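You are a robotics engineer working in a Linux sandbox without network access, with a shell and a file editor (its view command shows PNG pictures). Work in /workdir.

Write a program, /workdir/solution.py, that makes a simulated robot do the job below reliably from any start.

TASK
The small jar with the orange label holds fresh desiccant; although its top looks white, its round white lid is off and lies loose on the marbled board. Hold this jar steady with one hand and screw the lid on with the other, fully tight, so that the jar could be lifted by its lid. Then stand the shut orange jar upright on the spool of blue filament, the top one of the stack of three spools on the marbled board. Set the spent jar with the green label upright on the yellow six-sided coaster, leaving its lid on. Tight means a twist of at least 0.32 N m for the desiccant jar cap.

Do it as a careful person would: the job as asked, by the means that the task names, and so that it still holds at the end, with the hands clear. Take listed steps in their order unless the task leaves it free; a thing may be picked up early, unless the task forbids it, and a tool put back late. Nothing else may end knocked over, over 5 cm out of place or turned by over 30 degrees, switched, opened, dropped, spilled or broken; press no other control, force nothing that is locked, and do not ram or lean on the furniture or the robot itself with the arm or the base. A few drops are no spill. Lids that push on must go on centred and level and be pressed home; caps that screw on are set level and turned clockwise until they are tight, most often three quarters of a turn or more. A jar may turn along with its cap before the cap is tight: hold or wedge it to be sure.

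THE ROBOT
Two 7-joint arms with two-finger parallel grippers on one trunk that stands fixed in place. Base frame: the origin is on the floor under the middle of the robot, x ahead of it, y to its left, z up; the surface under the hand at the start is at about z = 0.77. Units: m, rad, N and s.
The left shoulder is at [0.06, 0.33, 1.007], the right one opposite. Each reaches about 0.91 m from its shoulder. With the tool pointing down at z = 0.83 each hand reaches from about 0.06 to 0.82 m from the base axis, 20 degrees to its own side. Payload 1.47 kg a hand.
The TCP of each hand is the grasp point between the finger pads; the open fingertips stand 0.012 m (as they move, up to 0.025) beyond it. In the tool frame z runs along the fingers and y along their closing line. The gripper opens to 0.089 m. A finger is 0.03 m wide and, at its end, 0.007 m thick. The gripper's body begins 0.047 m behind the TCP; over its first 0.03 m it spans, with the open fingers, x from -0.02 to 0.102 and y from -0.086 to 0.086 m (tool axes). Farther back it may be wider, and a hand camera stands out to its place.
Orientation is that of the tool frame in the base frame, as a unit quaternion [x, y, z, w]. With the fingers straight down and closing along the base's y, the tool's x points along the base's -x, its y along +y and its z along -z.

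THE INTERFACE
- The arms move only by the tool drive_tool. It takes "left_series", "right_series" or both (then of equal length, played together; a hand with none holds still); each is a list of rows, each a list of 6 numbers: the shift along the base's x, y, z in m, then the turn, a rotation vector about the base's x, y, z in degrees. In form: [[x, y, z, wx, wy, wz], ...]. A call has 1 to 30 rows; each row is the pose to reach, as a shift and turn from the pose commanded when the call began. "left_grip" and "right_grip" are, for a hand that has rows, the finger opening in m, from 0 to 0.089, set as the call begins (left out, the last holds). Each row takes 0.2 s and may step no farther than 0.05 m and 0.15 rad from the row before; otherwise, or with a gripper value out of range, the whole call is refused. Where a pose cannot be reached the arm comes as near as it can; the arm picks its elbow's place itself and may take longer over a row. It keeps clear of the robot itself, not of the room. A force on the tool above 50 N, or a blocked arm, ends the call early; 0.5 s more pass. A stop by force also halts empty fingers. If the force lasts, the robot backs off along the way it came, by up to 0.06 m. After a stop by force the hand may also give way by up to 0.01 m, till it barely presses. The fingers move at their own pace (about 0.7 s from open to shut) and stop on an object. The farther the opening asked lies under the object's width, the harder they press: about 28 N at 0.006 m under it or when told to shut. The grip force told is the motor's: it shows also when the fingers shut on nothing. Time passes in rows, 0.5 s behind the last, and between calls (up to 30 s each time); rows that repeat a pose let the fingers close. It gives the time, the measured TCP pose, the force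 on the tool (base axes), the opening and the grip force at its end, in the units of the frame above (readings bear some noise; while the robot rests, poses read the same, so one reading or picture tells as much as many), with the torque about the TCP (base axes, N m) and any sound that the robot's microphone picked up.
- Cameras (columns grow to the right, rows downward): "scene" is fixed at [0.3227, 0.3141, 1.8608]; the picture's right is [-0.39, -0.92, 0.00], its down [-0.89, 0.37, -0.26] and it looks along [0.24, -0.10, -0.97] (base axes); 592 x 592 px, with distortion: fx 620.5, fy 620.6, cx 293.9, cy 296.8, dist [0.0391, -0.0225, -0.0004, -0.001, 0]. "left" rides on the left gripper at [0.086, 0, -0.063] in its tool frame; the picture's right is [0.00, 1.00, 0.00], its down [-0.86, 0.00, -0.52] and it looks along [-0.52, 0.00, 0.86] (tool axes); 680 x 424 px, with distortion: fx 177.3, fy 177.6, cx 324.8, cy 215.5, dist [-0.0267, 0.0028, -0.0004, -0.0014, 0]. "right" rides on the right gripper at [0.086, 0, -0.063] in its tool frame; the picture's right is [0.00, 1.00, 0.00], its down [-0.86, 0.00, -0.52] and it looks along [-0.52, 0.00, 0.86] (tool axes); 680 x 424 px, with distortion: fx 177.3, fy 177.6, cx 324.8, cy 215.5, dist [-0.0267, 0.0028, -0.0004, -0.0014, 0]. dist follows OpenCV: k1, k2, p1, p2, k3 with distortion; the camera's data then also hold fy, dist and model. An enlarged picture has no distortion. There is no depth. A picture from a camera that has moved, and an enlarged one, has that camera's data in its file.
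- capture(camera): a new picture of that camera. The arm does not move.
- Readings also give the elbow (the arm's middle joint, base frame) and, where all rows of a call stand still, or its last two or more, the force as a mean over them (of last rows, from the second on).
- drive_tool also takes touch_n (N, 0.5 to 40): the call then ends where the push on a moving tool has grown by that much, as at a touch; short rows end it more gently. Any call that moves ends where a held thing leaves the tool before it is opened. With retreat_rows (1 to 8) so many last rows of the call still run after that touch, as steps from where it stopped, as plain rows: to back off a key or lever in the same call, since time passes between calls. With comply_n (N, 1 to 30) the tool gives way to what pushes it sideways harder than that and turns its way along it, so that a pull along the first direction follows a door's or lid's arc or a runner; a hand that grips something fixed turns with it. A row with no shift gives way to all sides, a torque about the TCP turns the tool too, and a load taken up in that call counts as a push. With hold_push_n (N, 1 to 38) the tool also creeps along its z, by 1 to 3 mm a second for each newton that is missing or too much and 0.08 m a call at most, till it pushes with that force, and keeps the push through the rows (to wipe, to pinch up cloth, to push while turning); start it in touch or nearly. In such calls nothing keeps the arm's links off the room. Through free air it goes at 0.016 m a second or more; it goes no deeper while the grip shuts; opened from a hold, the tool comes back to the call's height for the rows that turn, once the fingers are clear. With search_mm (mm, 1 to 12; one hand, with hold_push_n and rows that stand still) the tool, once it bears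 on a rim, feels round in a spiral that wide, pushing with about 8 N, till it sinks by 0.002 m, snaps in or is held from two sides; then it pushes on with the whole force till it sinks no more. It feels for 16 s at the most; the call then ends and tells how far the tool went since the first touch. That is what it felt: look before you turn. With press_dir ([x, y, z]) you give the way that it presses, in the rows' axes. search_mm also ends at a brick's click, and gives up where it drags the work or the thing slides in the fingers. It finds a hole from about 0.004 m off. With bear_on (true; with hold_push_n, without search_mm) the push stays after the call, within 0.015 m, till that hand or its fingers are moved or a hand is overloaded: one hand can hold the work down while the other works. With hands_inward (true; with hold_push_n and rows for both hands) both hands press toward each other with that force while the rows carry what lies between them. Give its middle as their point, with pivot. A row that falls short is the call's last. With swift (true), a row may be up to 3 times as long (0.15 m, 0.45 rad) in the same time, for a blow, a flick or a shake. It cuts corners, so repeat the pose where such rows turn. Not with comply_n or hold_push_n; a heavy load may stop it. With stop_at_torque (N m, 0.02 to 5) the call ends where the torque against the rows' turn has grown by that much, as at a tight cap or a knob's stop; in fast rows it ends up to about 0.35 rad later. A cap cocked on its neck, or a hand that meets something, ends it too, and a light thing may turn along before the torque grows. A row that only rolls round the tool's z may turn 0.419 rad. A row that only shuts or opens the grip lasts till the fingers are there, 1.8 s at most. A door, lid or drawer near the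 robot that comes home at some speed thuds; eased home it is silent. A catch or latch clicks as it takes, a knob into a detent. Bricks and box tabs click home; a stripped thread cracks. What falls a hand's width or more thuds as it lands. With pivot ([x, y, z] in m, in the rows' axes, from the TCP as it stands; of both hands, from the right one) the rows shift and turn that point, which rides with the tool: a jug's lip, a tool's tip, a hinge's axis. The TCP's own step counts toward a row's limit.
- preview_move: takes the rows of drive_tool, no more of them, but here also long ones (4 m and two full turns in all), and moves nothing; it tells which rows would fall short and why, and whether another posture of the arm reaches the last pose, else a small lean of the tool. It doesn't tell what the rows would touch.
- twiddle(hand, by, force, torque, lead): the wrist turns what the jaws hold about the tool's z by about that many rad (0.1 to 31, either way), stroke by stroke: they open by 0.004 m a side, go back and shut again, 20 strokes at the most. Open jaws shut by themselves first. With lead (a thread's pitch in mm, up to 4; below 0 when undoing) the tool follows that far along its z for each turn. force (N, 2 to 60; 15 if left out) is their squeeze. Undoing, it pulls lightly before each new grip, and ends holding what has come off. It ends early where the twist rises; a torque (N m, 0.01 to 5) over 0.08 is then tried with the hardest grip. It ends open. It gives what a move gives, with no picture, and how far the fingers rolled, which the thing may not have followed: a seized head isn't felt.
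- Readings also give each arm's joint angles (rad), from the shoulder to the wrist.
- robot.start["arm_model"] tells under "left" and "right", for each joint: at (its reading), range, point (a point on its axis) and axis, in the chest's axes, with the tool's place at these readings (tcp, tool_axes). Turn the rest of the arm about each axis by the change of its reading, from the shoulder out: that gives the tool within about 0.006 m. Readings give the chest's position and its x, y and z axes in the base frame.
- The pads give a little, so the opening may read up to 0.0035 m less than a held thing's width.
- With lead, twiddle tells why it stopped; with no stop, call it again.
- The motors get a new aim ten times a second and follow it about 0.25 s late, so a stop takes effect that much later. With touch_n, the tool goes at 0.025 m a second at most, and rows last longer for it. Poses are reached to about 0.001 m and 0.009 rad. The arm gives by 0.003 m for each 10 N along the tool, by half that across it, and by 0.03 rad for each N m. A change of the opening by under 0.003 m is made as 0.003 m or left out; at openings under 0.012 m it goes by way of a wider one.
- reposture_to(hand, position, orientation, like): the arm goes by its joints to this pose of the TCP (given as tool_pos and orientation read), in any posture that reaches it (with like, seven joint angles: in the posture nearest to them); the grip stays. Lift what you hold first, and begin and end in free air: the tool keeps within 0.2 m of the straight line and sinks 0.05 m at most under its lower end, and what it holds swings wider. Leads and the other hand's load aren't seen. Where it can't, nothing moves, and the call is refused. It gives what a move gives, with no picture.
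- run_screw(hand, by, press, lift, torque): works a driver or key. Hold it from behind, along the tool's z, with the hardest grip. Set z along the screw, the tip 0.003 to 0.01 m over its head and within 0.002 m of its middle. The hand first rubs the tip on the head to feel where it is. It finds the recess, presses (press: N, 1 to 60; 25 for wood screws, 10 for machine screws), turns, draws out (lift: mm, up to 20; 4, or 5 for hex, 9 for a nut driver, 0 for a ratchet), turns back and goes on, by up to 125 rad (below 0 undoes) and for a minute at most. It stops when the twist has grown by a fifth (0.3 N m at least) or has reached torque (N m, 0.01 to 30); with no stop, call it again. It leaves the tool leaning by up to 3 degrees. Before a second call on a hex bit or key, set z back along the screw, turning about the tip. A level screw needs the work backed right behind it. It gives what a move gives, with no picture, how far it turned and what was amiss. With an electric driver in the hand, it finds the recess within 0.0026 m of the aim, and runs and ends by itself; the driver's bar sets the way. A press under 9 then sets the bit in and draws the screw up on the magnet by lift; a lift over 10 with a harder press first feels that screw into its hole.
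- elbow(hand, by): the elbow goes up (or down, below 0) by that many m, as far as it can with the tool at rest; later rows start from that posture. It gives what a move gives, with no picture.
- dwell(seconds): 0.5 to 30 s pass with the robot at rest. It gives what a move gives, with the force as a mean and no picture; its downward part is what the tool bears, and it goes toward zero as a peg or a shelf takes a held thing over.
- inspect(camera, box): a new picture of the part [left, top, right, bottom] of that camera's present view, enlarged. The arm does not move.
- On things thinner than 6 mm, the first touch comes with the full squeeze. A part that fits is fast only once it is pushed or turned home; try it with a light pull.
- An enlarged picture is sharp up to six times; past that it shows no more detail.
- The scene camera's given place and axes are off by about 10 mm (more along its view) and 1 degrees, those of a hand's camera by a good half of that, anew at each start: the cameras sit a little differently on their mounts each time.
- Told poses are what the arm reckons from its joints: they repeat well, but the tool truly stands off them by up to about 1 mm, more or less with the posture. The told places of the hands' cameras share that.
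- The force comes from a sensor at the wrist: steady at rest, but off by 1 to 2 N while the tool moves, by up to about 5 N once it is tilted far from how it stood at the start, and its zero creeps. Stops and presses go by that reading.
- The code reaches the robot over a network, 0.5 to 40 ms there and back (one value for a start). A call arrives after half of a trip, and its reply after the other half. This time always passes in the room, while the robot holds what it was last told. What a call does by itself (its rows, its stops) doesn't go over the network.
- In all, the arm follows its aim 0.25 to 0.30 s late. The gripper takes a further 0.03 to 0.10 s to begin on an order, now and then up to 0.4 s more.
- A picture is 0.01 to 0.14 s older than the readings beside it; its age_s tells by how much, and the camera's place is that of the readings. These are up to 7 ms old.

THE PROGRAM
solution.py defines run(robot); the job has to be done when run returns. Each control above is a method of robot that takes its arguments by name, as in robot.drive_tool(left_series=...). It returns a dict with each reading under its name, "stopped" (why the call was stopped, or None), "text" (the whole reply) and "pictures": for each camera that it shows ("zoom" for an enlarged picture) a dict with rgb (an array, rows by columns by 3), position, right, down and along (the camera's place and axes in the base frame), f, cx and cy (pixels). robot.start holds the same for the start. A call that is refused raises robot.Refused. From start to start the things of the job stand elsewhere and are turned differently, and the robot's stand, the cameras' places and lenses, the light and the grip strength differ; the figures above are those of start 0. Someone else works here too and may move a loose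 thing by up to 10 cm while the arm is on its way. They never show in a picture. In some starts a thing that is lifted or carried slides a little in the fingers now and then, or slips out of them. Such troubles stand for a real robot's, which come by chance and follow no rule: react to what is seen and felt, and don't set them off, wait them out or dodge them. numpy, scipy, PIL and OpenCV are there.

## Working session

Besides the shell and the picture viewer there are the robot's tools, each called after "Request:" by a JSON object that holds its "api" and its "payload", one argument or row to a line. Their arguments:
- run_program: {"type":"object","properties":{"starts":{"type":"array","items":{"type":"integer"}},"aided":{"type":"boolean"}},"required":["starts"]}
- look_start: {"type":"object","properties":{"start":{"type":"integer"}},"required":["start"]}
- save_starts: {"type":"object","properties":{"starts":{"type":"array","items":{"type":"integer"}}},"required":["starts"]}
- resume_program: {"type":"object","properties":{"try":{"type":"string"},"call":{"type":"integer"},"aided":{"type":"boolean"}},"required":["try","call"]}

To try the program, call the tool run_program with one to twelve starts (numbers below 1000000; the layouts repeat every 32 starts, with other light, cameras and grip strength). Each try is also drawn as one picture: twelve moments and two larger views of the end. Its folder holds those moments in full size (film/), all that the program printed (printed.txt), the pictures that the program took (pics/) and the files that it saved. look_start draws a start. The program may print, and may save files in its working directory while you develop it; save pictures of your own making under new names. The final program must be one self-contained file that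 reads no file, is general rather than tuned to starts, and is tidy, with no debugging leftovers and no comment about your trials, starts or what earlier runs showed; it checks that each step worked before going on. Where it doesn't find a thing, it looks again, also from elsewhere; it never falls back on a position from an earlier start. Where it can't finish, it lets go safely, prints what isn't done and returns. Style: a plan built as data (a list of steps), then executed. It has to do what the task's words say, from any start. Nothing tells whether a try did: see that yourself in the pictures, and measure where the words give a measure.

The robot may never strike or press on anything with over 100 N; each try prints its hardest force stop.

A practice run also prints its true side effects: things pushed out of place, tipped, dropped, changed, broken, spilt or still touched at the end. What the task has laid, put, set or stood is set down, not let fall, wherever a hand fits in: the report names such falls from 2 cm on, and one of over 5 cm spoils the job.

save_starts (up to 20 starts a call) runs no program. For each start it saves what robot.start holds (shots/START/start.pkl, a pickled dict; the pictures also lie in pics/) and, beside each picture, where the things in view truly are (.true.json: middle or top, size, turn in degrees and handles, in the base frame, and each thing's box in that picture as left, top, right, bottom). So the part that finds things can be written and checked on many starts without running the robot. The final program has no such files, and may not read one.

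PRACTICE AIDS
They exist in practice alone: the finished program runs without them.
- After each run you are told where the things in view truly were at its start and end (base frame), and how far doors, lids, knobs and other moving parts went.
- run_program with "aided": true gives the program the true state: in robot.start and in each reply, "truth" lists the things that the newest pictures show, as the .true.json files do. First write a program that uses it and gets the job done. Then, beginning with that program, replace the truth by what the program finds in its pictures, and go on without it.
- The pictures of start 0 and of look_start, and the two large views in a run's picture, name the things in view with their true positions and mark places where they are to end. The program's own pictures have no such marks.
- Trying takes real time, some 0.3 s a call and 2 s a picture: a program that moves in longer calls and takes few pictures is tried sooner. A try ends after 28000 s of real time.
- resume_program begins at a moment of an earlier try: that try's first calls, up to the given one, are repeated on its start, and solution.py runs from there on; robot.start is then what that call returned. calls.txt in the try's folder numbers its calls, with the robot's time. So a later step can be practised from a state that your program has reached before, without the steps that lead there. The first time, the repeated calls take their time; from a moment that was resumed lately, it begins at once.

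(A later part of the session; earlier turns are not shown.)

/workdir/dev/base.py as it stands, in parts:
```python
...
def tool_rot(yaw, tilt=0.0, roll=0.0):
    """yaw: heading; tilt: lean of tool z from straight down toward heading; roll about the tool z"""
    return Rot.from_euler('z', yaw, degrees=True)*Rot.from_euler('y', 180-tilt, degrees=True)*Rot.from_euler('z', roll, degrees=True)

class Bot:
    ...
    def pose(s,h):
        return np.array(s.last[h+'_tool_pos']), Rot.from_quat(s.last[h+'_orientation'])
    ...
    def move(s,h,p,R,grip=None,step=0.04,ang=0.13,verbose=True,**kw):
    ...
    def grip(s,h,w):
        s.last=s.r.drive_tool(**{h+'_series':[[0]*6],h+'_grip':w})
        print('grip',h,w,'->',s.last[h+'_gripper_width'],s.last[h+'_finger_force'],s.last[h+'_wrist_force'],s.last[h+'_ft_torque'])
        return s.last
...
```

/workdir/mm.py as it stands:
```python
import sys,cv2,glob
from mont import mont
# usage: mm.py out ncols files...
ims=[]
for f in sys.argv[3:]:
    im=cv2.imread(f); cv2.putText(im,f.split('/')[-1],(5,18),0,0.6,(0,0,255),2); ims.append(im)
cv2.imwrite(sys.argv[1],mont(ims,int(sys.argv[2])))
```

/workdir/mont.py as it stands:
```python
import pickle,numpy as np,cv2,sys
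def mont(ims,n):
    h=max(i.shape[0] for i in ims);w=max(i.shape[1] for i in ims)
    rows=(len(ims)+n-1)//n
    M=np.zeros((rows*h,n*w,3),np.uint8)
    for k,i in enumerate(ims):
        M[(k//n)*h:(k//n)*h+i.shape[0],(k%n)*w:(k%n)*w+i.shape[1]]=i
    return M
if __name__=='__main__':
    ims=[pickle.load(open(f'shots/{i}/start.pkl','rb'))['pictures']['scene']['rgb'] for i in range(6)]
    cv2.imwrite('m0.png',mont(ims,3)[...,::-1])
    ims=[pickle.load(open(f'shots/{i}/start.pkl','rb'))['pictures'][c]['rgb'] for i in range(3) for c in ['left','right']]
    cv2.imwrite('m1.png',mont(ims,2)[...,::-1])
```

```bash
cd /workdir; d=runs/006_start4; grep -v preview $d/printed.txt | cut -c1-260; tail -12 $d/calls.txt; python3 mm.py m0.png 3 $(ls $d/pics/*.png | tail -10)
```

```text
move left [0.4  0.33 0.98] err [-0.5 -0.5 -0.3] 0.16 stop None F [0.1, -0.2, 0.3] w 0.0888 q [-1.047, -0.738, 0.846, 2.403, 0.546, 1.323, 2.644]
TRUTH [('desiccant jar', [0.361, 0.31, 0.815], -105.0, 0), ('desiccant jar', [0.5, 0.42, 0.815], -90.0, 0), ('desiccant jar cap', [0.5, 0.42, 0.842], -90.0, 0), ('desiccant jar cap', [0.39, 0.2, 0.792], -90.0, 0)]
move left [0.361 0.31  0.9  ] err [-0.1  0.5  0.1] 0.16 stop None F [0.2, -0.5, 0.3] w 0.0888 q [-0.915, -0.82, 0.915, 2.669, 0.686, 1.154, 2.634]
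TRUTH [('desiccant jar', [0.361, 0.31, 0.815], -105.0, 0), ('desiccant jar', [0.5, 0.42, 0.815], -90.0, 0), ('desiccant jar cap', [0.39, 0.2, 0.792], -90.0, 0), ('desiccant jar cap', [0.5, 0.42, 0.842], -90.0, 0)]
move left [0.361 0.31  0.9  ] err [0.3 0.5 0. ] 0.11 stop None F [0.1, -0.3, 0.1] w 0.0888 q [-0.915, -0.819, 0.916, 2.667, 0.686, 1.154, 2.634]
move left [0.361 0.31  0.825] err [ 0.3 -0.5  0. ] 0.36 stop None F [0.0, -0.1, 0.3] w 0.0888 q [-1.004, -0.651, 1.157, 2.756, 0.812, 0.874, 2.608]
grip left 0.048 -> 0.056 27.3 [-0.1, 0.0, 0.2] [0.0, 0.0, 0.0]
move left [0.361 0.31  0.835] err [-0.5 -0.3 -0.1] 0.32 stop None F [-0.2, -0.1, -1.1] w 0.056 q [-0.972, -0.686, 1.11, 2.758, 0.806, 0.909, 2.604]
move left [0.36  0.3   0.835] err [0.6 0.2 0.1] 0.36 stop None F [0.0, 0.2, -1.3] w 0.056 q [-0.96, -0.691, 1.126, 2.747, 0.806, 0.925, 2.634]
move left [0.36 0.3  0.82] err [0.3 0.3 5.4] 0.32 stop stopped in row 6 (left hand): the force on the tool changed by as much as was asked; the commanded pose now lies on the row's line, as far along as the tool got F [0.1, -0.1, -0.1] w 0.056 q [-0.967, -0.66
grip left 0.085 -> 0.0848 0.1 [0.1, 0.1, -0.2] [-0.01, 0.02, 0.0]
move left [0.36 0.3  0.9 ] err [-0.5  0.   0. ] 0.11 stop None F [0.2, 0.1, 0.0] w 0.0848 q [-0.885, -0.826, 0.918, 2.667, 0.693, 1.161, 2.662]
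move left [0.3883 0.2006 0.8977] err [ 0.4 -0.2  0.1] 0.42 stop None F [0.0, 0.0, 0.1] w 0.0848 q [-0.503, -0.911, 0.997, 2.838, 1.169, 0.754, 2.372]
move left [0.3883 0.2006 0.8197] err [-0.2 -0.   0.5] 0.45 stop None F [0.0, -0.1, 0.6] w 0.064 q [-0.323, -0.274, 1.0, 2.855, 1.393, 0.084, 2.129]
move left [0.3883 0.2006 0.7977] err [-0.  -0.5 12.9] 0.21 stop stopped in row 7 (left hand): the force on the tool changed by as much as was asked; the commanded pose now lies on the row's line, as far along as the tool got F [-0.4, 0.6, 1.7] w 0.064 q [-0.30
touch [-1.28476869e-06 -5.18281781e-04  2.89229189e-03]
move left [0.3883 0.2001 0.8126] err [ 0.   0.9 -0.7] 0.24 stop None F [-0.2, -0.1, 0.0] w 0.064 q [-0.309, -0.185, 1.0, 2.831, 1.482, 0.0, 2.028]
grip left 0.05 -> 0.058 27.1 [0.5, 0.6, 2.1] [0.01, -0.08, -0.03]
off [ 7.10130781e-03 -3.81270235e-05  2.01928199e-02]
move left [0.388  0.2007 0.9033] err [0.1 0.3 0. ] 0.24 stop None F [-0.5, 0.2, 0.0] w 0.058 q [-0.328, -0.777, 0.829, 2.861, 0.99, 0.611, 2.48]
move left [0.36   0.3521 0.9213] err [ 0.3  0.1 -0.9] 0.08 stop None F [0.4, -0.2, -0.4] w 0.058 q [-0.394, -0.422, 0.033, 2.606, 0.461, 1.162, 0.979]
TRUTH [('desiccant jar', [0.36, 0.3, 0.815], -106.0, 0), ('desiccant jar', [0.5, 0.42, 0.815], -90.0, 0), ('desiccant jar cap', [0.36, 0.35, 0.899], -160.0, 0), ('desiccant jar cap', [0.5, 0.42, 0.842], -90.0, 0)]
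move right [0.36 0.22 0.82] err [0.  0.6 0. ] 0.08 stop None F [0.4, -0.2, -0.1] w 0.06 q [0.543, 0.599, 0.394, 2.044, 2.208, 0.696, -2.848]
move right [0.36 0.22 0.8 ] err [0.  0.5 9.1] 0.23 stop stopped in row 9 (right hand): the force on the tool changed by as much as was asked; the commanded pose now lies on the row's line, as far along as the tool got F [0.0, -0.5, 1.0] w 0.06 q [0.55, 0.625, 
move right [0.36   0.22   0.8121] err [-0.4  0.  -0.2] 0.22 stop None F [0.3, -0.2, -0.1] w 0.08 q [0.545, 0.62, 0.386, 2.042, 2.22, 0.712, -2.873]
move right [0.36   0.294  0.8121] err [ 0.3  0.1 -0.2] 0.22 stop None F [0.3, -0.4, -0.1] w 0.08 q [0.677, 0.763, 0.382, 1.778, 2.243, 0.586, -2.831]
grip right 0.04 -> 0.0576 28.1 [-0.1, -0.5, -0.2] [0.03, -0.02, 0.0]
TRUTH [('desiccant jar', [0.36, 0.3, 0.815], -106.0, 0), ('desiccant jar', [0.5, 0.42, 0.815], -90.0, 0), ('desiccant jar cap', [0.359, 0.35, 0.899], -160.0, 0), ('desiccant jar cap', [0.5, 0.42, 0.842], -90.0, 0)]
TRUTH [('desiccant jar', [0.36, 0.3, 0.815], -106.0, 0), ('desiccant jar', [0.5, 0.42, 0.815], -90.0, 0), ('desiccant jar cap', [0.36, 0.35, 0.899], -160.0, 0), ('desiccant jar cap', [0.5, 0.42, 0.842], -90.0, 0)]
TRUTH [('desiccant jar', [0.36, 0.3, 0.815], -106.0, 0), ('desiccant jar', [0.5, 0.42, 0.815], -90.0, 0), ('desiccant jar cap', [0.36, 0.35, 0.899], -160.0, 0), ('desiccant jar cap', [0.5, 0.42, 0.842], -90.0, 0)]
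move left [0.36   0.3021 0.8863] err [-0.4 -0.5  0.3] 0.15 stop None F [-0.3, 0.0, -0.3] w 0.058 q [-0.309, -0.419, 0.126, 2.71, 0.571, 1.016, 1.028]
TRUTH [('desiccant jar', [0.36, 0.3, 0.815], -106.0, 0), ('desiccant jar', [0.5, 0.42, 0.815], -90.0, 0), ('desiccant jar cap', [0.359, 0.299, 0.865], -160.0, 0), ('desiccant jar cap', [0.5, 0.42, 0.842], -90.0, 0)]
54 36.4 s preview_move
55 36.4 s preview_move
56 36.5 s preview_move
57 36.5 s preview_move
58 37.8 s drive_tool
59 37.8 s capture
60 37.9 s capture
61 37.9 s inspect
62 37.9 s capture
63 37.9 s inspect
64 38.0 s capture
65 38.0 s inspect
```

View /workdir/m0.png

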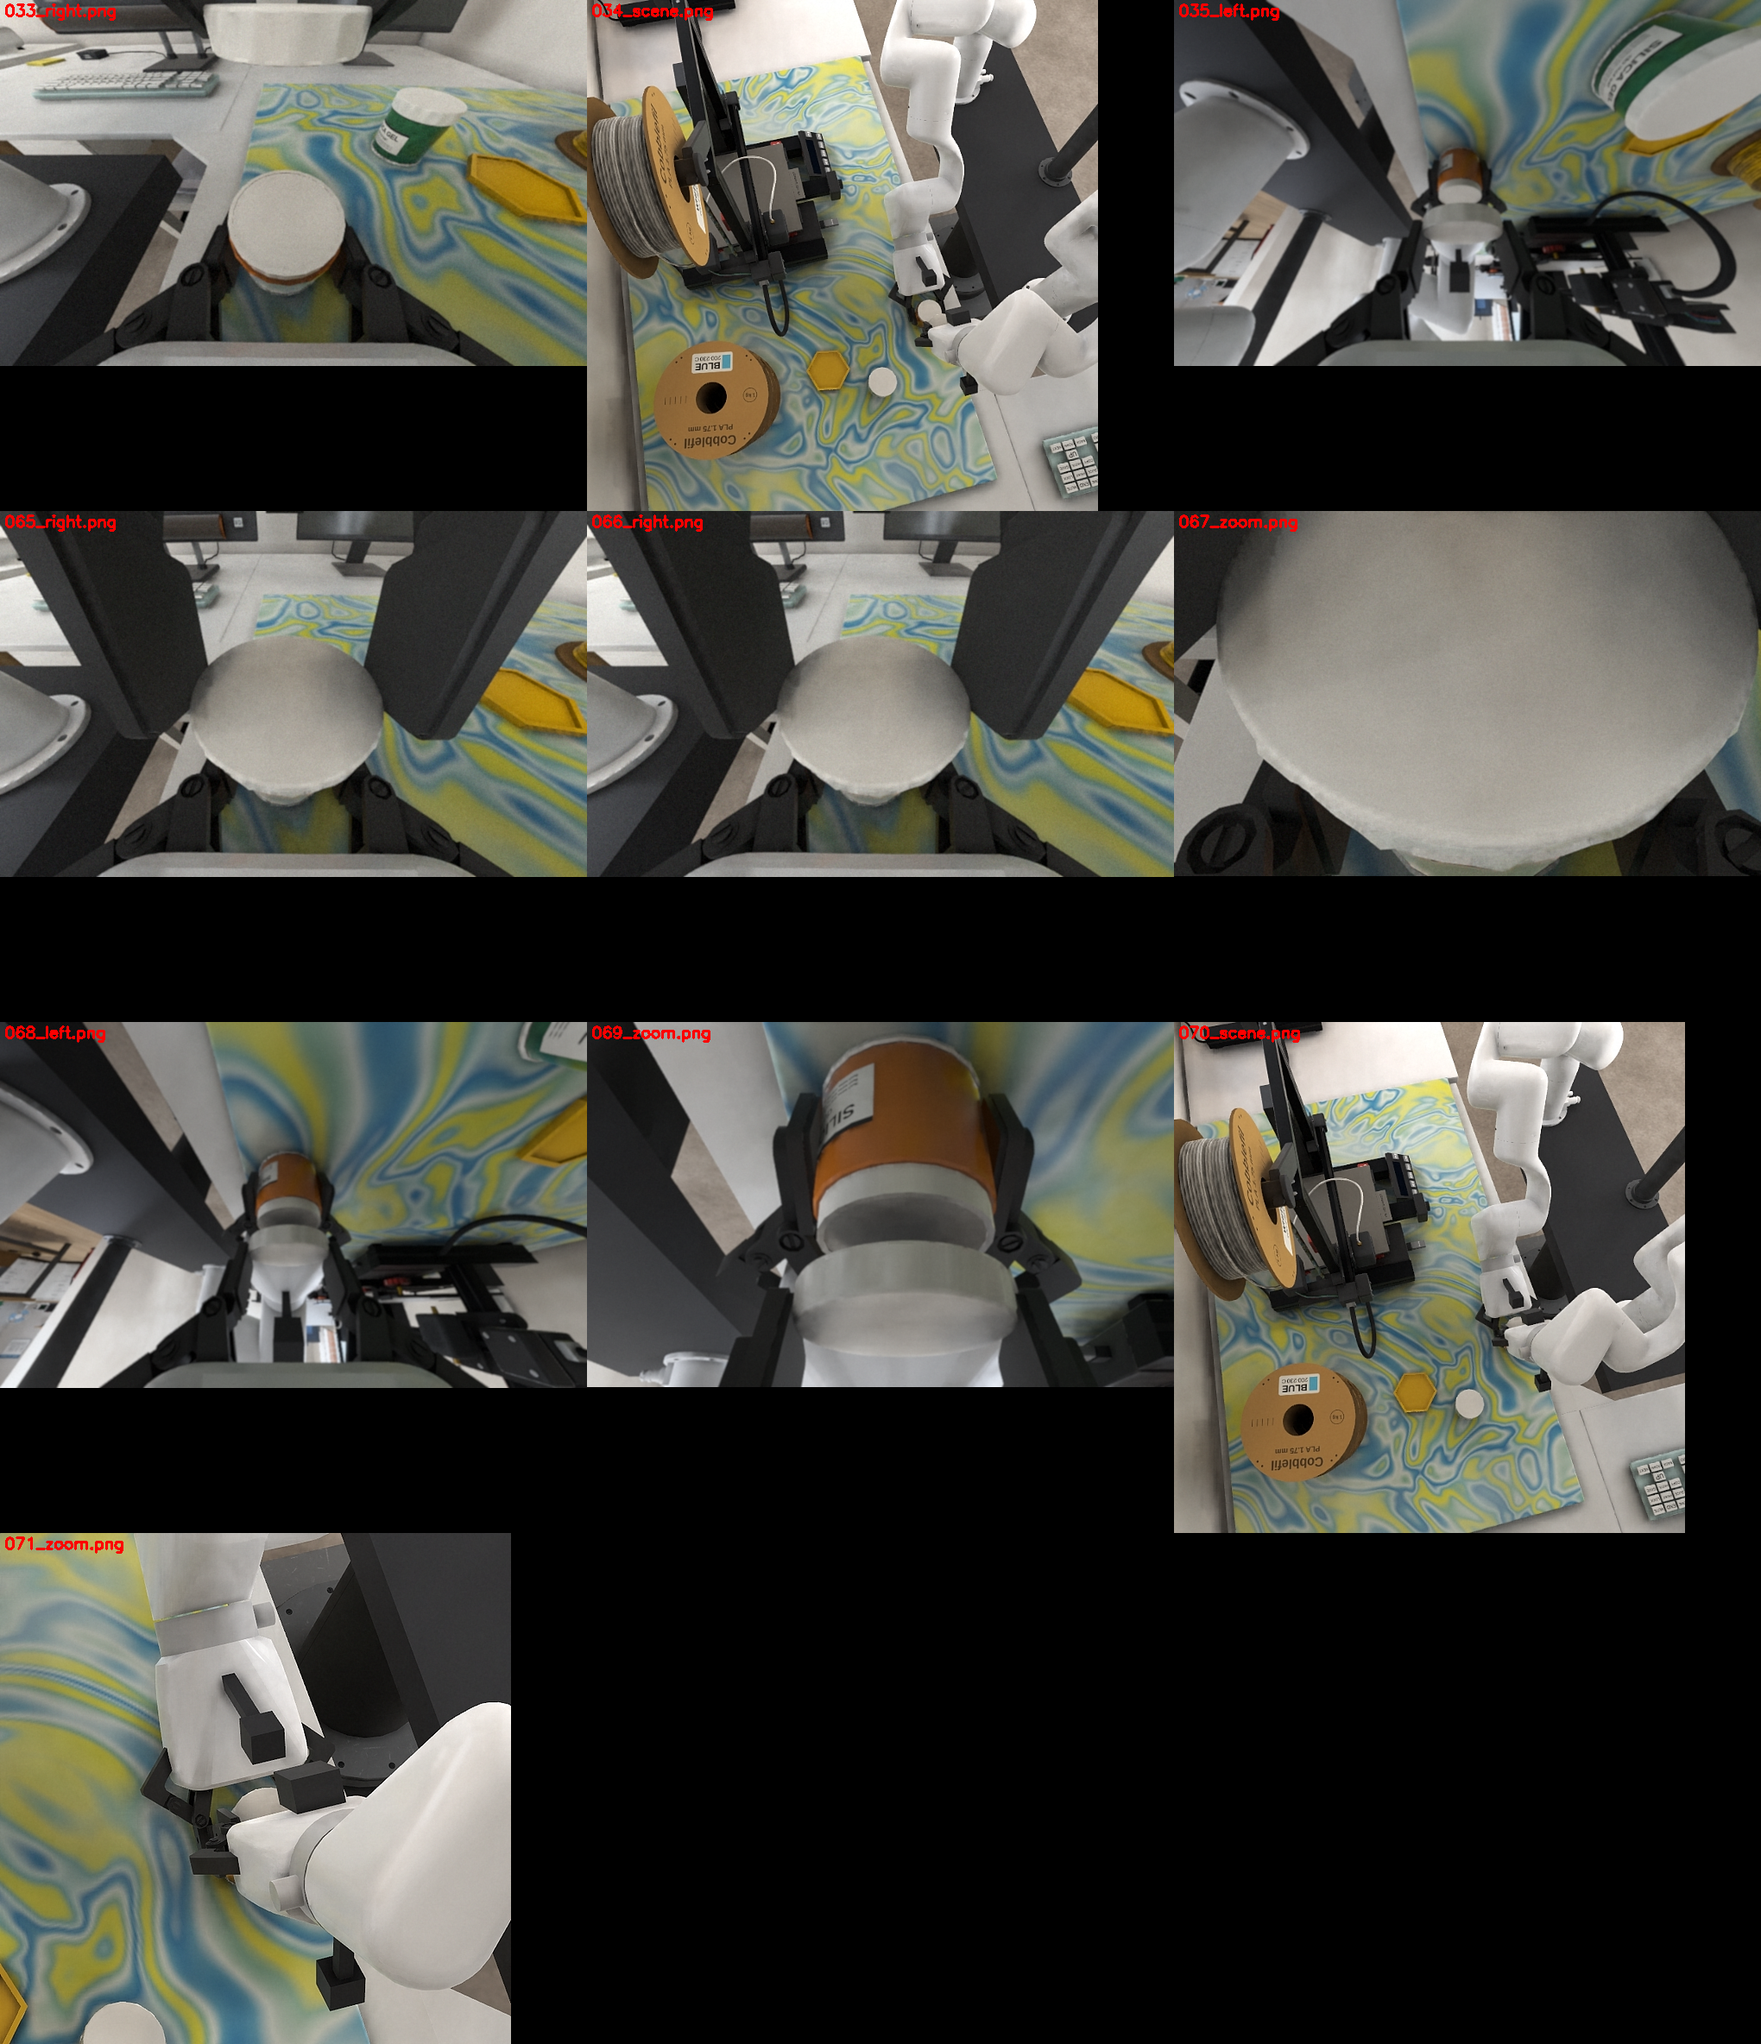

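```bash
cd /workdir; cat > dev/e5.py <<'E'
def rd(b,tag):
    l=b.last
    print(tag,'t',l['t'],'p',l['left_tool_pos'],'F',l['left_wrist_force'],'T',l['left_ft_torque'],'w',l['left_gripper_width'],'| R F',l['right_wrist_force'],'T',l['right_ft_torque'],'stop',l['stopped'])
def cap(robot):
    r=robot.capture(camera='right'); t=r['truth']
    if isinstance(t,dict): t=t['things']
    print('   ',[x for x in t if 'desicc' in x['name'] and x['centre'][1]<0.35])
def run(robot):
    b=Bot(robot)
    off=np.array([0.0071,0,0.0202]); W=np.array([0.36,0.30])
    def tcp(c,R): return np.array(c)-R.apply(off)
    R=tool_rot(-55,25)
    b.move('left',tcp([W[0],W[1],0.86],R),R,step=0.02)
    rd(b,'above'); cap(robot)
    b.move('left',tcp([W[0],W[1],0.838],R),R,step=0.002,touch_n=5)
    rd(b,'touch'); cap(robot)
    b.last=robot.drive_tool(left_series=[[0]*6]*6,hold_push_n=6,press_dir=[0,0,-1])
    rd(b,'push'); print(b.last['text'].split('\n')[-1]); cap(robot)
    for s in range(9):
        p,R=b.pose('left')
        piv=[W[0]-p[0],W[1]-p[1],-0.02]
        rows=[[0,0,0,0,0,-5*k] for k in range(1,15)]
        b.last=robot.drive_tool(left_series=rows,pivot=piv,hold_push_n=5,press_dir=[0,0,-1],stop_at_torque=0.25)
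        rd(b,'turn%d'%s); print(b.last['text'].split('\n')[-1]); cap(robot)
        if b.last['stopped']: break
        b.grip('left',0.068)
        p,R=b.pose('left')
        R0=tool_rot(-55,25); zc=p[2]+R.apply(off)[2]
        piv=[W[0]-p[0],W[1]-p[1],-0.02]
        ang=(R0*R.inv()).as_rotvec(degrees=True)[2]
        b.last=robot.drive_tool(left_series=[[0,0,0,0,0,ang*k/9] for k in range(1,10)],pivot=piv)
        rd(b,'back')
        b.grip('left',0.045)
    for s in range(8):
        p,R=b.pose('left')
        piv=[W[0]-p[0],W[1]-p[1],-0.02]
        b.last=robot.drive_tool(left_series=[[0,0,0,0,0,-1]]*3,pivot=piv)
        rd(b,'fine'); cap(robot)
        if abs(b.last['left_ft_torque'][2])>0.5: break
    b.grip('left',0.068)
    rd(b,'open'); cap(robot)
E
cat dev/base.py dev/e5.py > solution.py
```

```text
(no output)
```

Request:
{"api": "resume_program", "payload": {
  "try": "006_start4",
  "call": 58,
  "aided": true
}}

```text
start 4: the program ran to its end; ended at 79 s after 41 calls; force stops 0; side effects: gel is still touched; picture: runs/007_start4/film.png
truly, at the start (base frame, m): desiccant jar middle [0.361, 0.31, 0.815], turned -105.0 degrees; filament spool middle [0.815, 0.382, 0.951], turned -10.0 degrees; desiccant jar middle [0.5, 0.42, 0.815], turned -90.0 degrees; hexagon coaster middle [0.604, 0.364, 0.789], turned 79.0 degrees; desiccant jar cap middle [0.5, 0.42, 0.842], turned -90.0 degrees; first filament printer head middle [0.646, 0.07, 0.945], slid to 0.0 (shut 0.0, open 0.235); desiccant jar cap middle [0.39, 0.2, 0.792], turned -90.0 degrees
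truly, at the end (base frame, m): desiccant jar middle [0.359, 0.301, 0.815], turned -106.0 degrees; filament spool middle [0.815, 0.382, 0.951], turned -10.0 degrees; desiccant jar middle [0.5, 0.42, 0.815], turned -90.0 degrees; hexagon coaster middle [0.604, 0.364, 0.789], turned 79.0 degrees; desiccant jar cap middle [0.359, 0.301, 0.843], turned 16.0 degrees; desiccant jar cap middle [0.5, 0.42, 0.842], turned -90.0 degrees; memory stick middle [0.523, 0.03, 0.812], turned 90.0 degrees; first filament printer wiring loom middle [0.678, 0.222, 0.857]; marbled board middle [0.665, 0.095, 0.778], turned -90.0 degrees; first filament printer first levelling wheel middle [0.62, 0.035, 0.853], turned to 0.0 degrees (shut -90.0, open 90.0); first filament printer head middle [0.646, 0.07, 0.945], slid to 0.0 (shut 0.0, open 0.235); next key middle [0.18, 0.629, 0.791], slid to -0.0 (shut 0.0, open 0.003); down key middle [0.153, 0.629, 0.791], slid to -0.0 (shut 0.0, open 0.003); back key middle [0.127, 0.629, 0.791], slid to -0.0 (shut 0.0, open 0.003); up key middle [0.153, 0.648, 0.791], slid to -0.0 (shut 0.0, open 0.003); save key middle [0.18, 0.667, 0.791], slid to -0.0 (shut 0.0, open 0.003)
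truly, parts that move: first filament printer head slides from 0 (shut) to 235 (open) mm: 0 at the start, 0 to 0 on the way, 0 at the end; first filament printer first levelling wheel turns from -90 (shut) to 90 (open) degrees: 0 at the start, 0 to 0 on the way, 0 at the end; next key slides from 0 (shut) to 3 (open) mm: -0 at the start, -0 to -0 on the way, -0 at the end; first filament printer extruder lever turns from 0 (shut) to 40 (open) degrees: 0 at the start, 0 to 0 on the way, 0 at the end; down key slides from 0 (shut) to 3 (open) mm: -0 at the start, -0 to -0 on the way, -0 at the end; first filament printer gantry slides from -12 (shut) to 200 (open) mm: -0.4 at the start, -0.4 to -0.4 on the way, -0.4 at the end; back key slides from 0 (shut) to 3 (open) mm: -0 at the start, -0 to -0 on the way, -0 at the end; up key slides from 0 (shut) to 3 (open) mm: -0 at the start, -0 to -0 on the way, -0 at the end
055, 0.059], 'yaw': -106.0, 'tilt': 0, 'foot_top_z': [0.786, 0.845]}, {'name': 'desiccant jar cap', 'centre': [0.36, 0.301, 0.843], 'size': [0.058, 0.058, 0.012], 'yaw': 20.0, 'tilt': 0, 'foot_top_z': [0.837, 0.849]}]
fine t 74.3 p [0.3599, 0.3016, 0.8595] F [-1.1, -1.2, 0.2] T [0.07, -0.1, 0.24] w 0.0572 | R F [0.4, 0.2, -0.2] T [0.04, 0.0, -0.19] stop None
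    [{'name': 'desiccant jar', 'centre': [0.36, 0.301, 0.815], 'size': [0.058, 0.055, 0.059], 'yaw': -106.0, 'tilt': 0, 'foot_top_z': [0.786, 0.845]}, {'name': 'desiccant jar cap', 'centre': [0.36, 0.301, 0.843], 'size': [0.058, 0.058, 0.012], 'yaw': 19.0, 'tilt': 0, 'foot_top_z': [0.837, 0.849]}]
fine t 75.5 p [0.3599, 0.3016, 0.8594] F [-1.0, -1.2, 0.0] T [0.05, -0.04, 0.13] w 0.0572 | R F [0.5, 0.1, -0.2] T [0.04, 0.0, -0.12] stop None
    [{'name': 'desiccant jar', 'centre': [0.36, 0.301, 0.815], 'size': [0.058, 0.055, 0.059], 'yaw': -106.0, 'tilt': 0, 'foot_top_z': [0.786, 0.845]}, {'name': 'desiccant jar cap', 'centre': [0.36, 0.301, 0.843], 'size': [0.058, 0.058, 0.012], 'yaw': 18.0, 'tilt': 0, 'foot_top_z': [0.837, 0.849]}]
fine t 76.6 p [0.3599, 0.3015, 0.8594] F [-1.1, -0.6, 0.0] T [0.0, -0.07, 0.1] w 0.0572 | R F [0.6, 0.0, -0.1] T [0.04, 0.0, -0.08] stop None
    [{'name': 'desiccant jar', 'centre': [0.36, 0.301, 0.815], 'size': [0.058, 0.055, 0.059], 'yaw': -106.0, 'tilt': 0, 'foot_top_z': [0.786, 0.845]}, {'name': 'desiccant jar cap', 'centre': [0.36, 0.301, 0.843], 'size': [0.058, 0.058, 0.012], 'yaw': 17.0, 'tilt': 0, 'foot_top_z': [0.837, 0.849]}]
fine t 77.8 p [0.3598, 0.3016, 0.8594] F [-0.6, -0.2, 0.1] T [-0.02, -0.01, 0.04] w 0.0572 | R F [0.6, 0.1, -0.1] T [0.04, 0.0, -0.06] stop None
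    [{'name': 'desiccant jar', 'centre': [0.36, 0.301, 0.815], 'size': [0.058, 0.055, 0.059], 'yaw': -106.0, 'tilt': 0, 'foot_top_z': [0.786, 0.845]}, {'name': 'desiccant jar cap', 'centre': [0.36, 0.301, 0.843], 'size': [0.058, 0.058, 0.012], 'yaw': 16.0, 'tilt': 0, 'foot_top_z': [0.837, 0.849]}]
grip left 0.068 -> 0.0684 0.1 [-0.4, 0.0, -0.1] [0.0, -0.07, 0.01]
open t 78.8 p [0.3599, 0.3016, 0.8595] F [-0.4, 0.0, -0.1] T [0.0, -0.07, 0.01] w 0.0684 | R F [0.1, -0.1, 0.0] T [0.03, -0.02, 0.02] stop None
    [{'name': 'desiccant jar', 'centre': [0.359, 0.301, 0.815], 'size': [0.058, 0.055, 0.059], 'yaw': -106.0, 'tilt': 0, 'foot_top_z': [0.786, 0.845]}, {'name': 'desiccant jar cap', 'centre': [0.359, 0.301, 0.843], 'size': [0.058, 0.058, 0.012], 'yaw': 16.0, 'tilt': 0, 'foot_top_z': [0.837, 0.849]}]
```

```bash
cd /workdir; d=runs/007_start4; cat $d/printed.txt | sed -e "s/'size': [^]]*], //g; s/'name': //g" | cut -c1-330
```

```text
move left [0.3588 0.3017 0.8813] err [ 0.1  0.6 -0.1] 0.32 stop None F [-0.1, -0.1, -0.1] w 0.058 q [-0.337, -0.639, 0.237, 2.915, 0.78, 0.801, 1.504]
above t 39.3 p [0.3589, 0.3023, 0.8812] F [-0.1, -0.1, -0.1] T [0.02, -0.04, 0.0] w 0.058 | R F [0.1, -0.8, 0.7] T [-0.02, 0.0, 0.02] stop None
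    [{'desiccant jar', 'centre': [0.36, 0.3, 0.815], 'yaw': -106.0, 'tilt': 0, 'foot_top_z': [0.786, 0.845]}, {'desiccant jar cap', 'centre': [0.36, 0.301, 0.86], 'yaw': -125.0, 'tilt': 0, 'foot_top_z': [0.853, 0.866]}]
move left [0.3588 0.3017 0.8593] err [-0.5  0.4  8.1] 0.39 stop stopped in row 8 (left hand): the force on the tool changed by as much as was asked; the commanded pose now lies on the row's line, as far along as the tool got F [0.2, 0.2, -2.1] w 0.0576 q [-0.319, -0.602, 0.251, 2.937, 0.817, 0.737, 1.482]
touch t 41.5 p [0.3583, 0.3021, 0.8674] F [0.2, 0.2, -2.1] T [0.03, -0.08, -0.01] w 0.0576 | R F [-0.3, -0.3, 0.9] T [0.03, 0.02, 0.0] stop stopped in row 8 (left hand): the force on the tool changed by as much as was asked; the commanded pose now lies on the row's line, as far along as the tool got
    [{'desiccant jar', 'centre': [0.359, 0.301, 0.816], 'yaw': -105.0, 'tilt': 0, 'foot_top_z': [0.786, 0.845]}, {'desiccant jar cap', 'centre': [0.359, 0.3, 0.846], 'yaw': -124.0, 'tilt': 0, 'foot_top_z': [0.839, 0.852]}]
push t 43.3 p [0.3595, 0.302, 0.8667] F [-3.1, -1.1, 6.9] T [-0.06, 0.08, -0.04] w 0.0576 | R F [3.2, 1.2, -0.1] T [-0.19, 0.16, -0.01] stop None
chest axes: [[1.0, 0.0, 0.0001], [0.0, 1.0, 0.0001], [-0.0001, -0.0001, 1.0]]
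    [{'desiccant jar', 'centre': [0.36, 0.3, 0.815], 'yaw': -105.0, 'tilt': 0, 'foot_top_z': [0.786, 0.845]}, {'desiccant jar cap', 'centre': [0.36, 0.3, 0.845], 'yaw': -124.0, 'tilt': 0, 'foot_top_z': [0.839, 0.851]}]
turn0 t 46.7 p [0.3612, 0.3015, 0.866] F [-3.3, 2.7, 5.1] T [-0.02, 0.04, 0.05] w 0.0576 | R F [1.8, -1.7, 0.1] T [0.01, 0.08, -0.11] stop None
chest axes: [[1.0, 0.0, 0.0001], [0.0, 1.0, 0.0], [-0.0001, 0.0, 1.0]]
    [{'desiccant jar', 'centre': [0.36, 0.3, 0.815], 'yaw': -105.0, 'tilt': 0, 'foot_top_z': [0.786, 0.845]}, {'desiccant jar cap', 'centre': [0.36, 0.3, 0.844], 'yaw': 166.0, 'tilt': 0, 'foot_top_z': [0.838, 0.85]}]
grip left 0.068 -> 0.068 0.1 [-0.3, 0.3, -0.2] [-0.04, -0.05, 0.02]
back t 50.8 p [0.3584, 0.301, 0.8634] F [0.0, 0.0, -0.2] T [0.0, -0.02, -0.01] w 0.068 | R F [0.1, -0.4, -0.2] T [0.04, 0.02, 0.0] stop None
grip left 0.045 -> 0.058 27.9 [1.1, 0.9, 0.2] [0.04, -0.09, 0.03]
turn1 t 55.1 p [0.3604, 0.3014, 0.863] F [-1.2, 0.3, 3.1] T [-0.01, -0.08, 0.05] w 0.058 | R F [0.8, -0.7, -0.1] T [0.01, 0.07, -0.08] stop None
chest axes: [[1.0, 0.0, 0.0], [0.0, 1.0, 0.0], [0.0, 0.0, 1.0]]
    [{'desiccant jar', 'centre': [0.359, 0.3, 0.815], 'yaw': -105.0, 'tilt': 0, 'foot_top_z': [0.786, 0.845]}, {'desiccant jar cap', 'centre': [0.359, 0.3, 0.843], 'yaw': 96.0, 'tilt': 0, 'foot_top_z': [0.837, 0.849]}]
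grip left 0.068 -> 0.068 0.0 [-0.4, 0.2, -0.4] [-0.05, -0.06, 0.01]
back t 58.4 p [0.3588, 0.3011, 0.8614] F [0.0, 0.2, -0.3] T [-0.02, -0.02, -0.02] w 0.068 | R F [0.1, -0.3, 0.2] T [0.01, 0.03, 0.0] stop None
grip left 0.045 -> 0.0572 28.1 [0.5, 0.8, 0.2] [-0.04, -0.05, 0.0]
turn2 t 62.8 p [0.3607, 0.3013, 0.861] F [-1.6, -0.6, 2.7] T [0.04, -0.05, 0.05] w 0.0572 | R F [1.9, -0.7, 0.0] T [-0.12, 0.05, -0.07] stop None
chest axes: [[1.0, 0.0, 0.0], [0.0, 1.0, 0.0], [0.0, 0.0, 1.0]]
    [{'desiccant jar', 'centre': [0.36, 0.3, 0.815], 'yaw': -105.0, 'tilt': 0, 'foot_top_z': [0.786, 0.845]}, {'desiccant jar cap', 'centre': [0.36, 0.3, 0.843], 'yaw': 26.0, 'tilt': 0, 'foot_top_z': [0.837, 0.849]}]
grip left 0.068 -> 0.0684 0.2 [-0.1, 0.0, 0.1] [0.02, -0.03, 0.0]
back t 66.5 p [0.3588, 0.3011, 0.8588] F [-0.3, 0.0, -0.1] T [0.01, -0.06, 0.01] w 0.0684 | R F [0.1, -0.7, 0.2] T [0.02, 0.04, 0.02] stop None
grip left 0.045 -> 0.0572 27.8 [0.6, 0.0, 0.3] [0.02, -0.02, 0.03]
turn3 t 68.5 p [0.3603, 0.3012, 0.8595] F [-0.7, 1.0, 0.1] T [0.01, -0.1, -0.16] w 0.0572 | R F [0.5, -0.6, 0.0] T [-0.01, 0.08, 0.14] stop stopped in row 2 (left hand): the torque grew by the amount asked; the commanded pose is now the measured one
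stopped in row 2 (left hand): the torque grew by the amount asked; the commanded pose is now the measured one
    [{'desiccant jar', 'centre': [0.36, 0.3, 0.815], 'yaw': -106.0, 'tilt': 0, 'foot_top_z': [0.786, 0.845]}, {'desiccant jar cap', 'centre': [0.36, 0.3, 0.843], 'yaw': 24.0, 'tilt': 0, 'foot_top_z': [0.837, 0.849]}]
fine t 69.7 p [0.3598, 0.3014, 0.8595] F [-0.8, 0.4, 0.2] T [0.03, -0.04, 0.07] w 0.0572 | R F [0.3, -0.6, -0.2] T [0.05, 0.01, -0.06] stop None
    [{'desiccant jar', 'centre': [0.36, 0.301, 0.815], 'yaw': -106.0, 'tilt': 0, 'foot_top_z': [0.786, 0.845]}, {'desiccant jar cap', 'centre': [0.36, 0.301, 0.843], 'yaw': 23.0, 'tilt': 0, 'foot_top_z': [0.837, 0.849]}]
fine t 70.8 p [0.3598, 0.3015, 0.8595] F [-0.4, -0.1, -0.3] T [-0.01, -0.03, 0.17] w 0.0572 | R F [0.3, -0.3, -0.3] T [0.06, 0.02, -0.18] stop None
    [{'desiccant jar', 'centre': [0.36, 0.301, 0.815], 'yaw': -106.0, 'tilt': 0, 'foot_top_z': [0.786, 0.845]}, {'desiccant jar cap', 'centre': [0.36, 0.301, 0.843], 'yaw': 22.0, 'tilt': 0, 'foot_top_z': [0.837, 0.849]}]
fine t 72.0 p [0.3598, 0.3015, 0.8595] F [-0.6, -0.7, 0.3] T [0.08, -0.03, 0.18] w 0.0572 | R F [0.4, 0.0, -0.3] T [0.06, 0.01, -0.16] stop None
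    [{'desiccant jar', 'centre': [0.36, 0.301, 0.815], 'yaw': -106.0, 'tilt': 0, 'foot_top_z': [0.786, 0.845]}, {'desiccant jar cap', 'centre': [0.36, 0.301, 0.843], 'yaw': 21.0, 'tilt': 0, 'foot_top_z': [0.837, 0.849]}]
fine t 73.2 p [0.3599, 0.3016, 0.8595] F [-0.6, -0.7, 0.0] T [0.02, -0.04, 0.19] w 0.0572 | R F [0.5, 0.1, -0.2] T [0.05, 0.0, -0.17] stop None
    [{'desiccant jar', 'centre': [0.36, 0.301, 0.815], 'yaw': -106.0, 'tilt': 0, 'foot_top_z': [0.786, 0.845]}, {'desiccant jar cap', 'centre': [0.36, 0.301, 0.843], 'yaw': 20.0, 'tilt': 0, 'foot_top_z': [0.837, 0.849]}]
fine t 74.3 p [0.3599, 0.3016, 0.8595] F [-1.1, -1.2, 0.2] T [0.07, -0.1, 0.24] w 0.0572 | R F [0.4, 0.2, -0.2] T [0.04, 0.0, -0.19] stop None
    [{'desiccant jar', 'centre': [0.36, 0.301, 0.815], 'yaw': -106.0, 'tilt': 0, 'foot_top_z': [0.786, 0.845]}, {'desiccant jar cap', 'centre': [0.36, 0.301, 0.843], 'yaw': 19.0, 'tilt': 0, 'foot_top_z': [0.837, 0.849]}]
fine t 75.5 p [0.3599, 0.3016, 0.8594] F [-1.0, -1.2, 0.0] T [0.05, -0.04, 0.13] w 0.0572 | R F [0.5, 0.1, -0.2] T [0.04, 0.0, -0.12] stop None
    [{'desiccant jar', 'centre': [0.36, 0.301, 0.815], 'yaw': -106.0, 'tilt': 0, 'foot_top_z': [0.786, 0.845]}, {'desiccant jar cap', 'centre': [0.36, 0.301, 0.843], 'yaw': 18.0, 'tilt': 0, 'foot_top_z': [0.837, 0.849]}]
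fine t 76.6 p [0.3599, 0.3015, 0.8594] F [-1.1, -0.6, 0.0] T [0.0, -0.07, 0.1] w 0.0572 | R F [0.6, 0.0, -0.1] T [0.04, 0.0, -0.08] stop None
    [{'desiccant jar', 'centre': [0.36, 0.301, 0.815], 'yaw': -106.0, 'tilt': 0, 'foot_top_z': [0.786, 0.845]}, {'desiccant jar cap', 'centre': [0.36, 0.301, 0.843], 'yaw': 17.0, 'tilt': 0, 'foot_top_z': [0.837, 0.849]}]
fine t 77.8 p [0.3598, 0.3016, 0.8594] F [-0.6, -0.2, 0.1] T [-0.02, -0.01, 0.04] w 0.0572 | R F [0.6, 0.1, -0.1] T [0.04, 0.0, -0.06] stop None
    [{'desiccant jar', 'centre': [0.36, 0.301, 0.815], 'yaw': -106.0, 'tilt': 0, 'foot_top_z': [0.786, 0.845]}, {'desiccant jar cap', 'centre': [0.36, 0.301, 0.843], 'yaw': 16.0, 'tilt': 0, 'foot_top_z': [0.837, 0.849]}]
grip left 0.068 -> 0.0684 0.1 [-0.4, 0.0, -0.1] [0.0, -0.07, 0.01]
open t 78.8 p [0.3599, 0.3016, 0.8595] F [-0.4, 0.0, -0.1] T [0.0, -0.07, 0.01] w 0.0684 | R F [0.1, -0.1, 0.0] T [0.03, -0.02, 0.02] stop None
    [{'desiccant jar', 'centre': [0.359, 0.301, 0.815], 'yaw': -106.0, 'tilt': 0, 'foot_top_z': [0.786, 0.845]}, {'desiccant jar cap', 'centre': [0.359, 0.301, 0.843], 'yaw': 16.0, 'tilt': 0, 'foot_top_z': [0.837, 0.849]}]
```

```bash
cd /workdir; cat > dev/e6.py <<'E'
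def rd(b,tag):
    l=b.last
    extra=[x for x in l['text'].split('\n') if 'sound' in x or 'hear' in x or 'click' in x or 'crack' in x]
    print(tag,'z',l['left_tool_pos'][2],'F',l['left_wrist_force'],'Tz',l['left_ft_torque'][2],'w',l['left_gripper_width'],'| R F',l['right_wrist_force'],'Tz',l['right_ft_torque'][2],'stop',l['stopped'],extra,end=' ')
def cap(robot):
    r=robot.capture(camera='right'); t=r['truth']
    if isinstance(t,dict): t=t['things']
    print('   ',[(x['centre'][2],x['yaw'],x['tilt']) for x in t if 'desicc' in x['name'] and x['centre'][1]<0.35])
def run(robot):
    b=Bot(robot)
    off=np.array([0.0071,0,0.0202]); W=np.array([0.36,0.30])
    def tcp(c,R): return np.array(c)-R.apply(off)
    R=tool_rot(-55,25)
    b.move('left',tcp([W[0],W[1],0.86],R),R,step=0.02)
    b.move('left',tcp([W[0],W[1],0.838],R),R,step=0.002,touch_n=5)
    b.last=robot.drive_tool(left_series=[[0]*6]*6,hold_push_n=6,press_dir=[0,0,-1])
    rd(b,'push'); cap(robot)
    tot=0; done=False
    for s in range(8):
        turned=0
        while turned<70:
            d=10 if tot<190 else 3
            p,R=b.pose('left')
            piv=[W[0]-p[0],W[1]-p[1],-0.02]
            b.last=robot.drive_tool(left_series=[[0,0,-0.003*d/360,0,0,-d*k] for k in (0.33,0.66,1,1,1)],pivot=piv)
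            turned+=d; tot+=d
            rd(b,'a%d'%tot)
            if tot%10==0 or abs(b.last['left_ft_torque'][2])>0.15: cap(robot)
            else: print()
            if abs(b.last['left_ft_torque'][2])>0.25: d=1
            if abs(b.last['left_ft_torque'][2])>0.55: done=True; break
        if done: break
        b.grip('left',0.068)
        p,R=b.pose('left')
        R0=tool_rot(-55,25)
        piv=[W[0]-p[0],W[1]-p[1],-0.02]
        ang=(R0*R.inv()).as_rotvec(degrees=True)[2]
        b.last=robot.drive_tool(left_series=[[0,0,0,0,0,ang*k/9] for k in range(1,10)],pivot=piv)
        b.grip('left',0.045)
    b.grip('left',0.068)
    rd(b,'open'); cap(robot)
    print(b.last['text'])
E
cat dev/base.py dev/e6.py > solution.py
```

```text
(no output)
```

Request:
{"api": "resume_program", "payload": {
  "try": "006_start4",
  "call": 58,
  "aided": true
}}

```text
start 4: the program ran to its end; ended at 128 s after 87 calls; force stops 0; side effects: gel is still touched; picture: runs/008_start4/film.png
truly, at the start (base frame, m): desiccant jar middle [0.361, 0.31, 0.815], turned -105.0 degrees; filament spool middle [0.815, 0.382, 0.951], turned -10.0 degrees; desiccant jar middle [0.5, 0.42, 0.815], turned -90.0 degrees; hexagon coaster middle [0.604, 0.364, 0.789], turned 79.0 degrees; desiccant jar cap middle [0.5, 0.42, 0.842], turned -90.0 degrees; first filament printer head middle [0.646, 0.07, 0.945], slid to 0.0 (shut 0.0, open 0.235); desiccant jar cap middle [0.39, 0.2, 0.792], turned -90.0 degrees
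truly, at the end (base frame, m): desiccant jar middle [0.36, 0.3, 0.815], turned -106.0 degrees; filament spool middle [0.815, 0.382, 0.951], turned -10.0 degrees; desiccant jar middle [0.5, 0.42, 0.815], turned -90.0 degrees; hexagon coaster middle [0.604, 0.364, 0.789], turned 79.0 degrees; desiccant jar cap middle [0.36, 0.3, 0.842], turned -31.0 degrees; desiccant jar cap middle [0.5, 0.42, 0.842], turned -90.0 degrees; memory stick middle [0.523, 0.03, 0.812], turned 90.0 degrees; first filament printer wiring loom middle [0.678, 0.222, 0.857]; marbled board middle [0.665, 0.095, 0.778], turned -90.0 degrees; first filament printer first levelling wheel middle [0.62, 0.035, 0.853], turned to 0.0 degrees (shut -90.0, open 90.0); first filament printer head middle [0.646, 0.07, 0.945], slid to 0.0 (shut 0.0, open 0.235); next key middle [0.18, 0.629, 0.791], slid to -0.0 (shut 0.0, open 0.003); down key middle [0.153, 0.629, 0.791], slid to -0.0 (shut 0.0, open 0.003); back key middle [0.127, 0.629, 0.791], slid to -0.0 (shut 0.0, open 0.003); up key middle [0.153, 0.648, 0.791], slid to -0.0 (shut 0.0, open 0.003); save key middle [0.18, 0.667, 0.791], slid to -0.0 (shut 0.0, open 0.003)
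truly, parts that move: first filament printer head slides from 0 (shut) to 235 (open) mm: 0 at the start, 0 to 0 on the way, 0 at the end; first filament printer first levelling wheel turns from -90 (shut) to 90 (open) degrees: 0 at the start, 0 to 0 on the way, 0 at the end; next key slides from 0 (shut) to 3 (open) mm: -0 at the start, -0 to -0 on the way, -0 at the end; down key slides from 0 (shut) to 3 (open) mm: -0 at the start, -0 to -0 on the way, -0 at the end; back key slides from 0 (shut) to 3 (open) mm: -0 at the start, -0 to -0 on the way, -0 at the end; up key slides from 0 (shut) to 3 (open) mm: -0 at the start, -0 to -0 on the way, -0 at the end; save key slides from 0 (shut) to 3 (open) mm: -0 at the start, -0 to -0 on the way, -0 at the end
.9, 0.2] Tz -0.06 stop None [] 
a238 z 0.8614 F [0.2, 0.1, -0.5] Tz 0.05 w 0.0572 | R F [-0.4, -0.6, 0.2] Tz -0.08 stop None [] 
a241 z 0.8616 F [0.4, 1.1, -0.2] Tz 0.03 w 0.0572 | R F [-0.5, -1.2, 0.7] Tz -0.06 stop None [] 
a244 z 0.8618 F [0.1, 0.6, -0.2] Tz 0.09 w 0.0572 | R F [-0.3, -0.9, 1.2] Tz -0.11 stop None [] 
a247 z 0.8614 F [-0.3, 0.3, -0.2] Tz 0.14 w 0.0572 | R F [-0.2, -0.5, 0.4] Tz -0.17 stop None [] 
a250 z 0.8617 F [-0.2, 1.3, -0.4] Tz 0.24 w 0.0572 | R F [-0.3, -1.4, 1.3] Tz -0.23 stop None []     [(0.816, -106.0, 0), (0.843, -15.0, 0)]
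a253 z 0.8617 F [-0.1, 0.9, 0.2] Tz 0.27 w 0.0572 | R F [-0.1, -1.0, 1.4] Tz -0.32 stop None []     [(0.816, -106.0, 0), (0.843, -17.0, 0)]
a256 z 0.8613 F [-0.5, 1.3, -0.3] Tz 0.34 w 0.0572 | R F [0.0, -1.1, 0.8] Tz -0.4 stop None []     [(0.815, -106.0, 0), (0.842, -20.0, 0)]
a259 z 0.8616 F [0.2, 1.7, -0.2] Tz 0.4 w 0.0572 | R F [-0.4, -1.7, 1.4] Tz -0.47 stop None []     [(0.816, -106.0, 0), (0.843, -23.0, 0)]
a262 z 0.8613 F [-0.3, 2.3, -0.1] Tz 0.48 w 0.0572 | R F [-0.2, -2.3, 1.2] Tz -0.51 stop None []     [(0.815, -106.0, 0), (0.842, -26.0, 0)]
a265 z 0.8616 F [-0.2, 1.2, -0.2] Tz 0.54 w 0.0572 | R F [-0.4, -1.4, 1.2] Tz -0.57 stop None []     [(0.816, -107.0, 0), (0.843, -29.0, 0)]
a268 z 0.8616 F [0.4, 1.8, -0.1] Tz 0.58 w 0.0572 | R F [-0.6, -1.9, 1.6] Tz -0.6 stop None []     [(0.816, -107.0, 0), (0.843, -32.0, 0)]
grip left 0.068 -> 0.0684 0.0 [-0.3, 0.3, -0.3] [-0.05, -0.06, 0.01]
open z 0.8619 F [-0.3, 0.3, -0.3] Tz 0.01 w 0.0684 | R F [-0.5, -0.1, 0.0] Tz -0.03 stop None []     [(0.815, -106.0, 0), (0.842, -31.0, 0)]
t: 127.5
left_tool_pos: [0.3618, 0.3024, 0.8619]
left_orientation: [0.81, 0.546, -0.177, 0.121]
left_wrist_force: [-0.3, 0.3, -0.3]
left_mean force: [-0.28, 0.37, -0.65]
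left_ft_torque: [-0.05, -0.06, 0.01]
left_gripper_width: 0.0684
left_finger_force: 0.0
left_joint angles: [-0.246, -0.232, 0.094, 2.613, 0.457, 1.04, 0.74]
left_elbow: [0.0451, 0.3209, 1.3041]
right_tool_pos: [0.36, 0.2941, 0.8117]
right_orientation: [0.578, 0.579, 0.407, -0.406]
right_wrist_force: [-0.5, -0.1, 0.0]
right_mean force: [-0.51, -0.41, 0.63]
right_ft_torque: [0.04, 0.02, -0.03]
right_gripper_width: 0.0576
right_finger_force: 27.0
right_joint angles: [0.679, 0.763, 0.382, 1.78, 2.243, 0.586, -2.831]
right_elbow: [0.2329, -0.1659, 1.185]
left joints allow a turn about the tool's z of: [3.84, -2.443]
chest position: [0.0001, 0.0, 1.007]
chest axes: [[1.0, 0.0, 0.0], [0.0, 1.0, 0.0], [0.0, 0.0, 1.0]]
```

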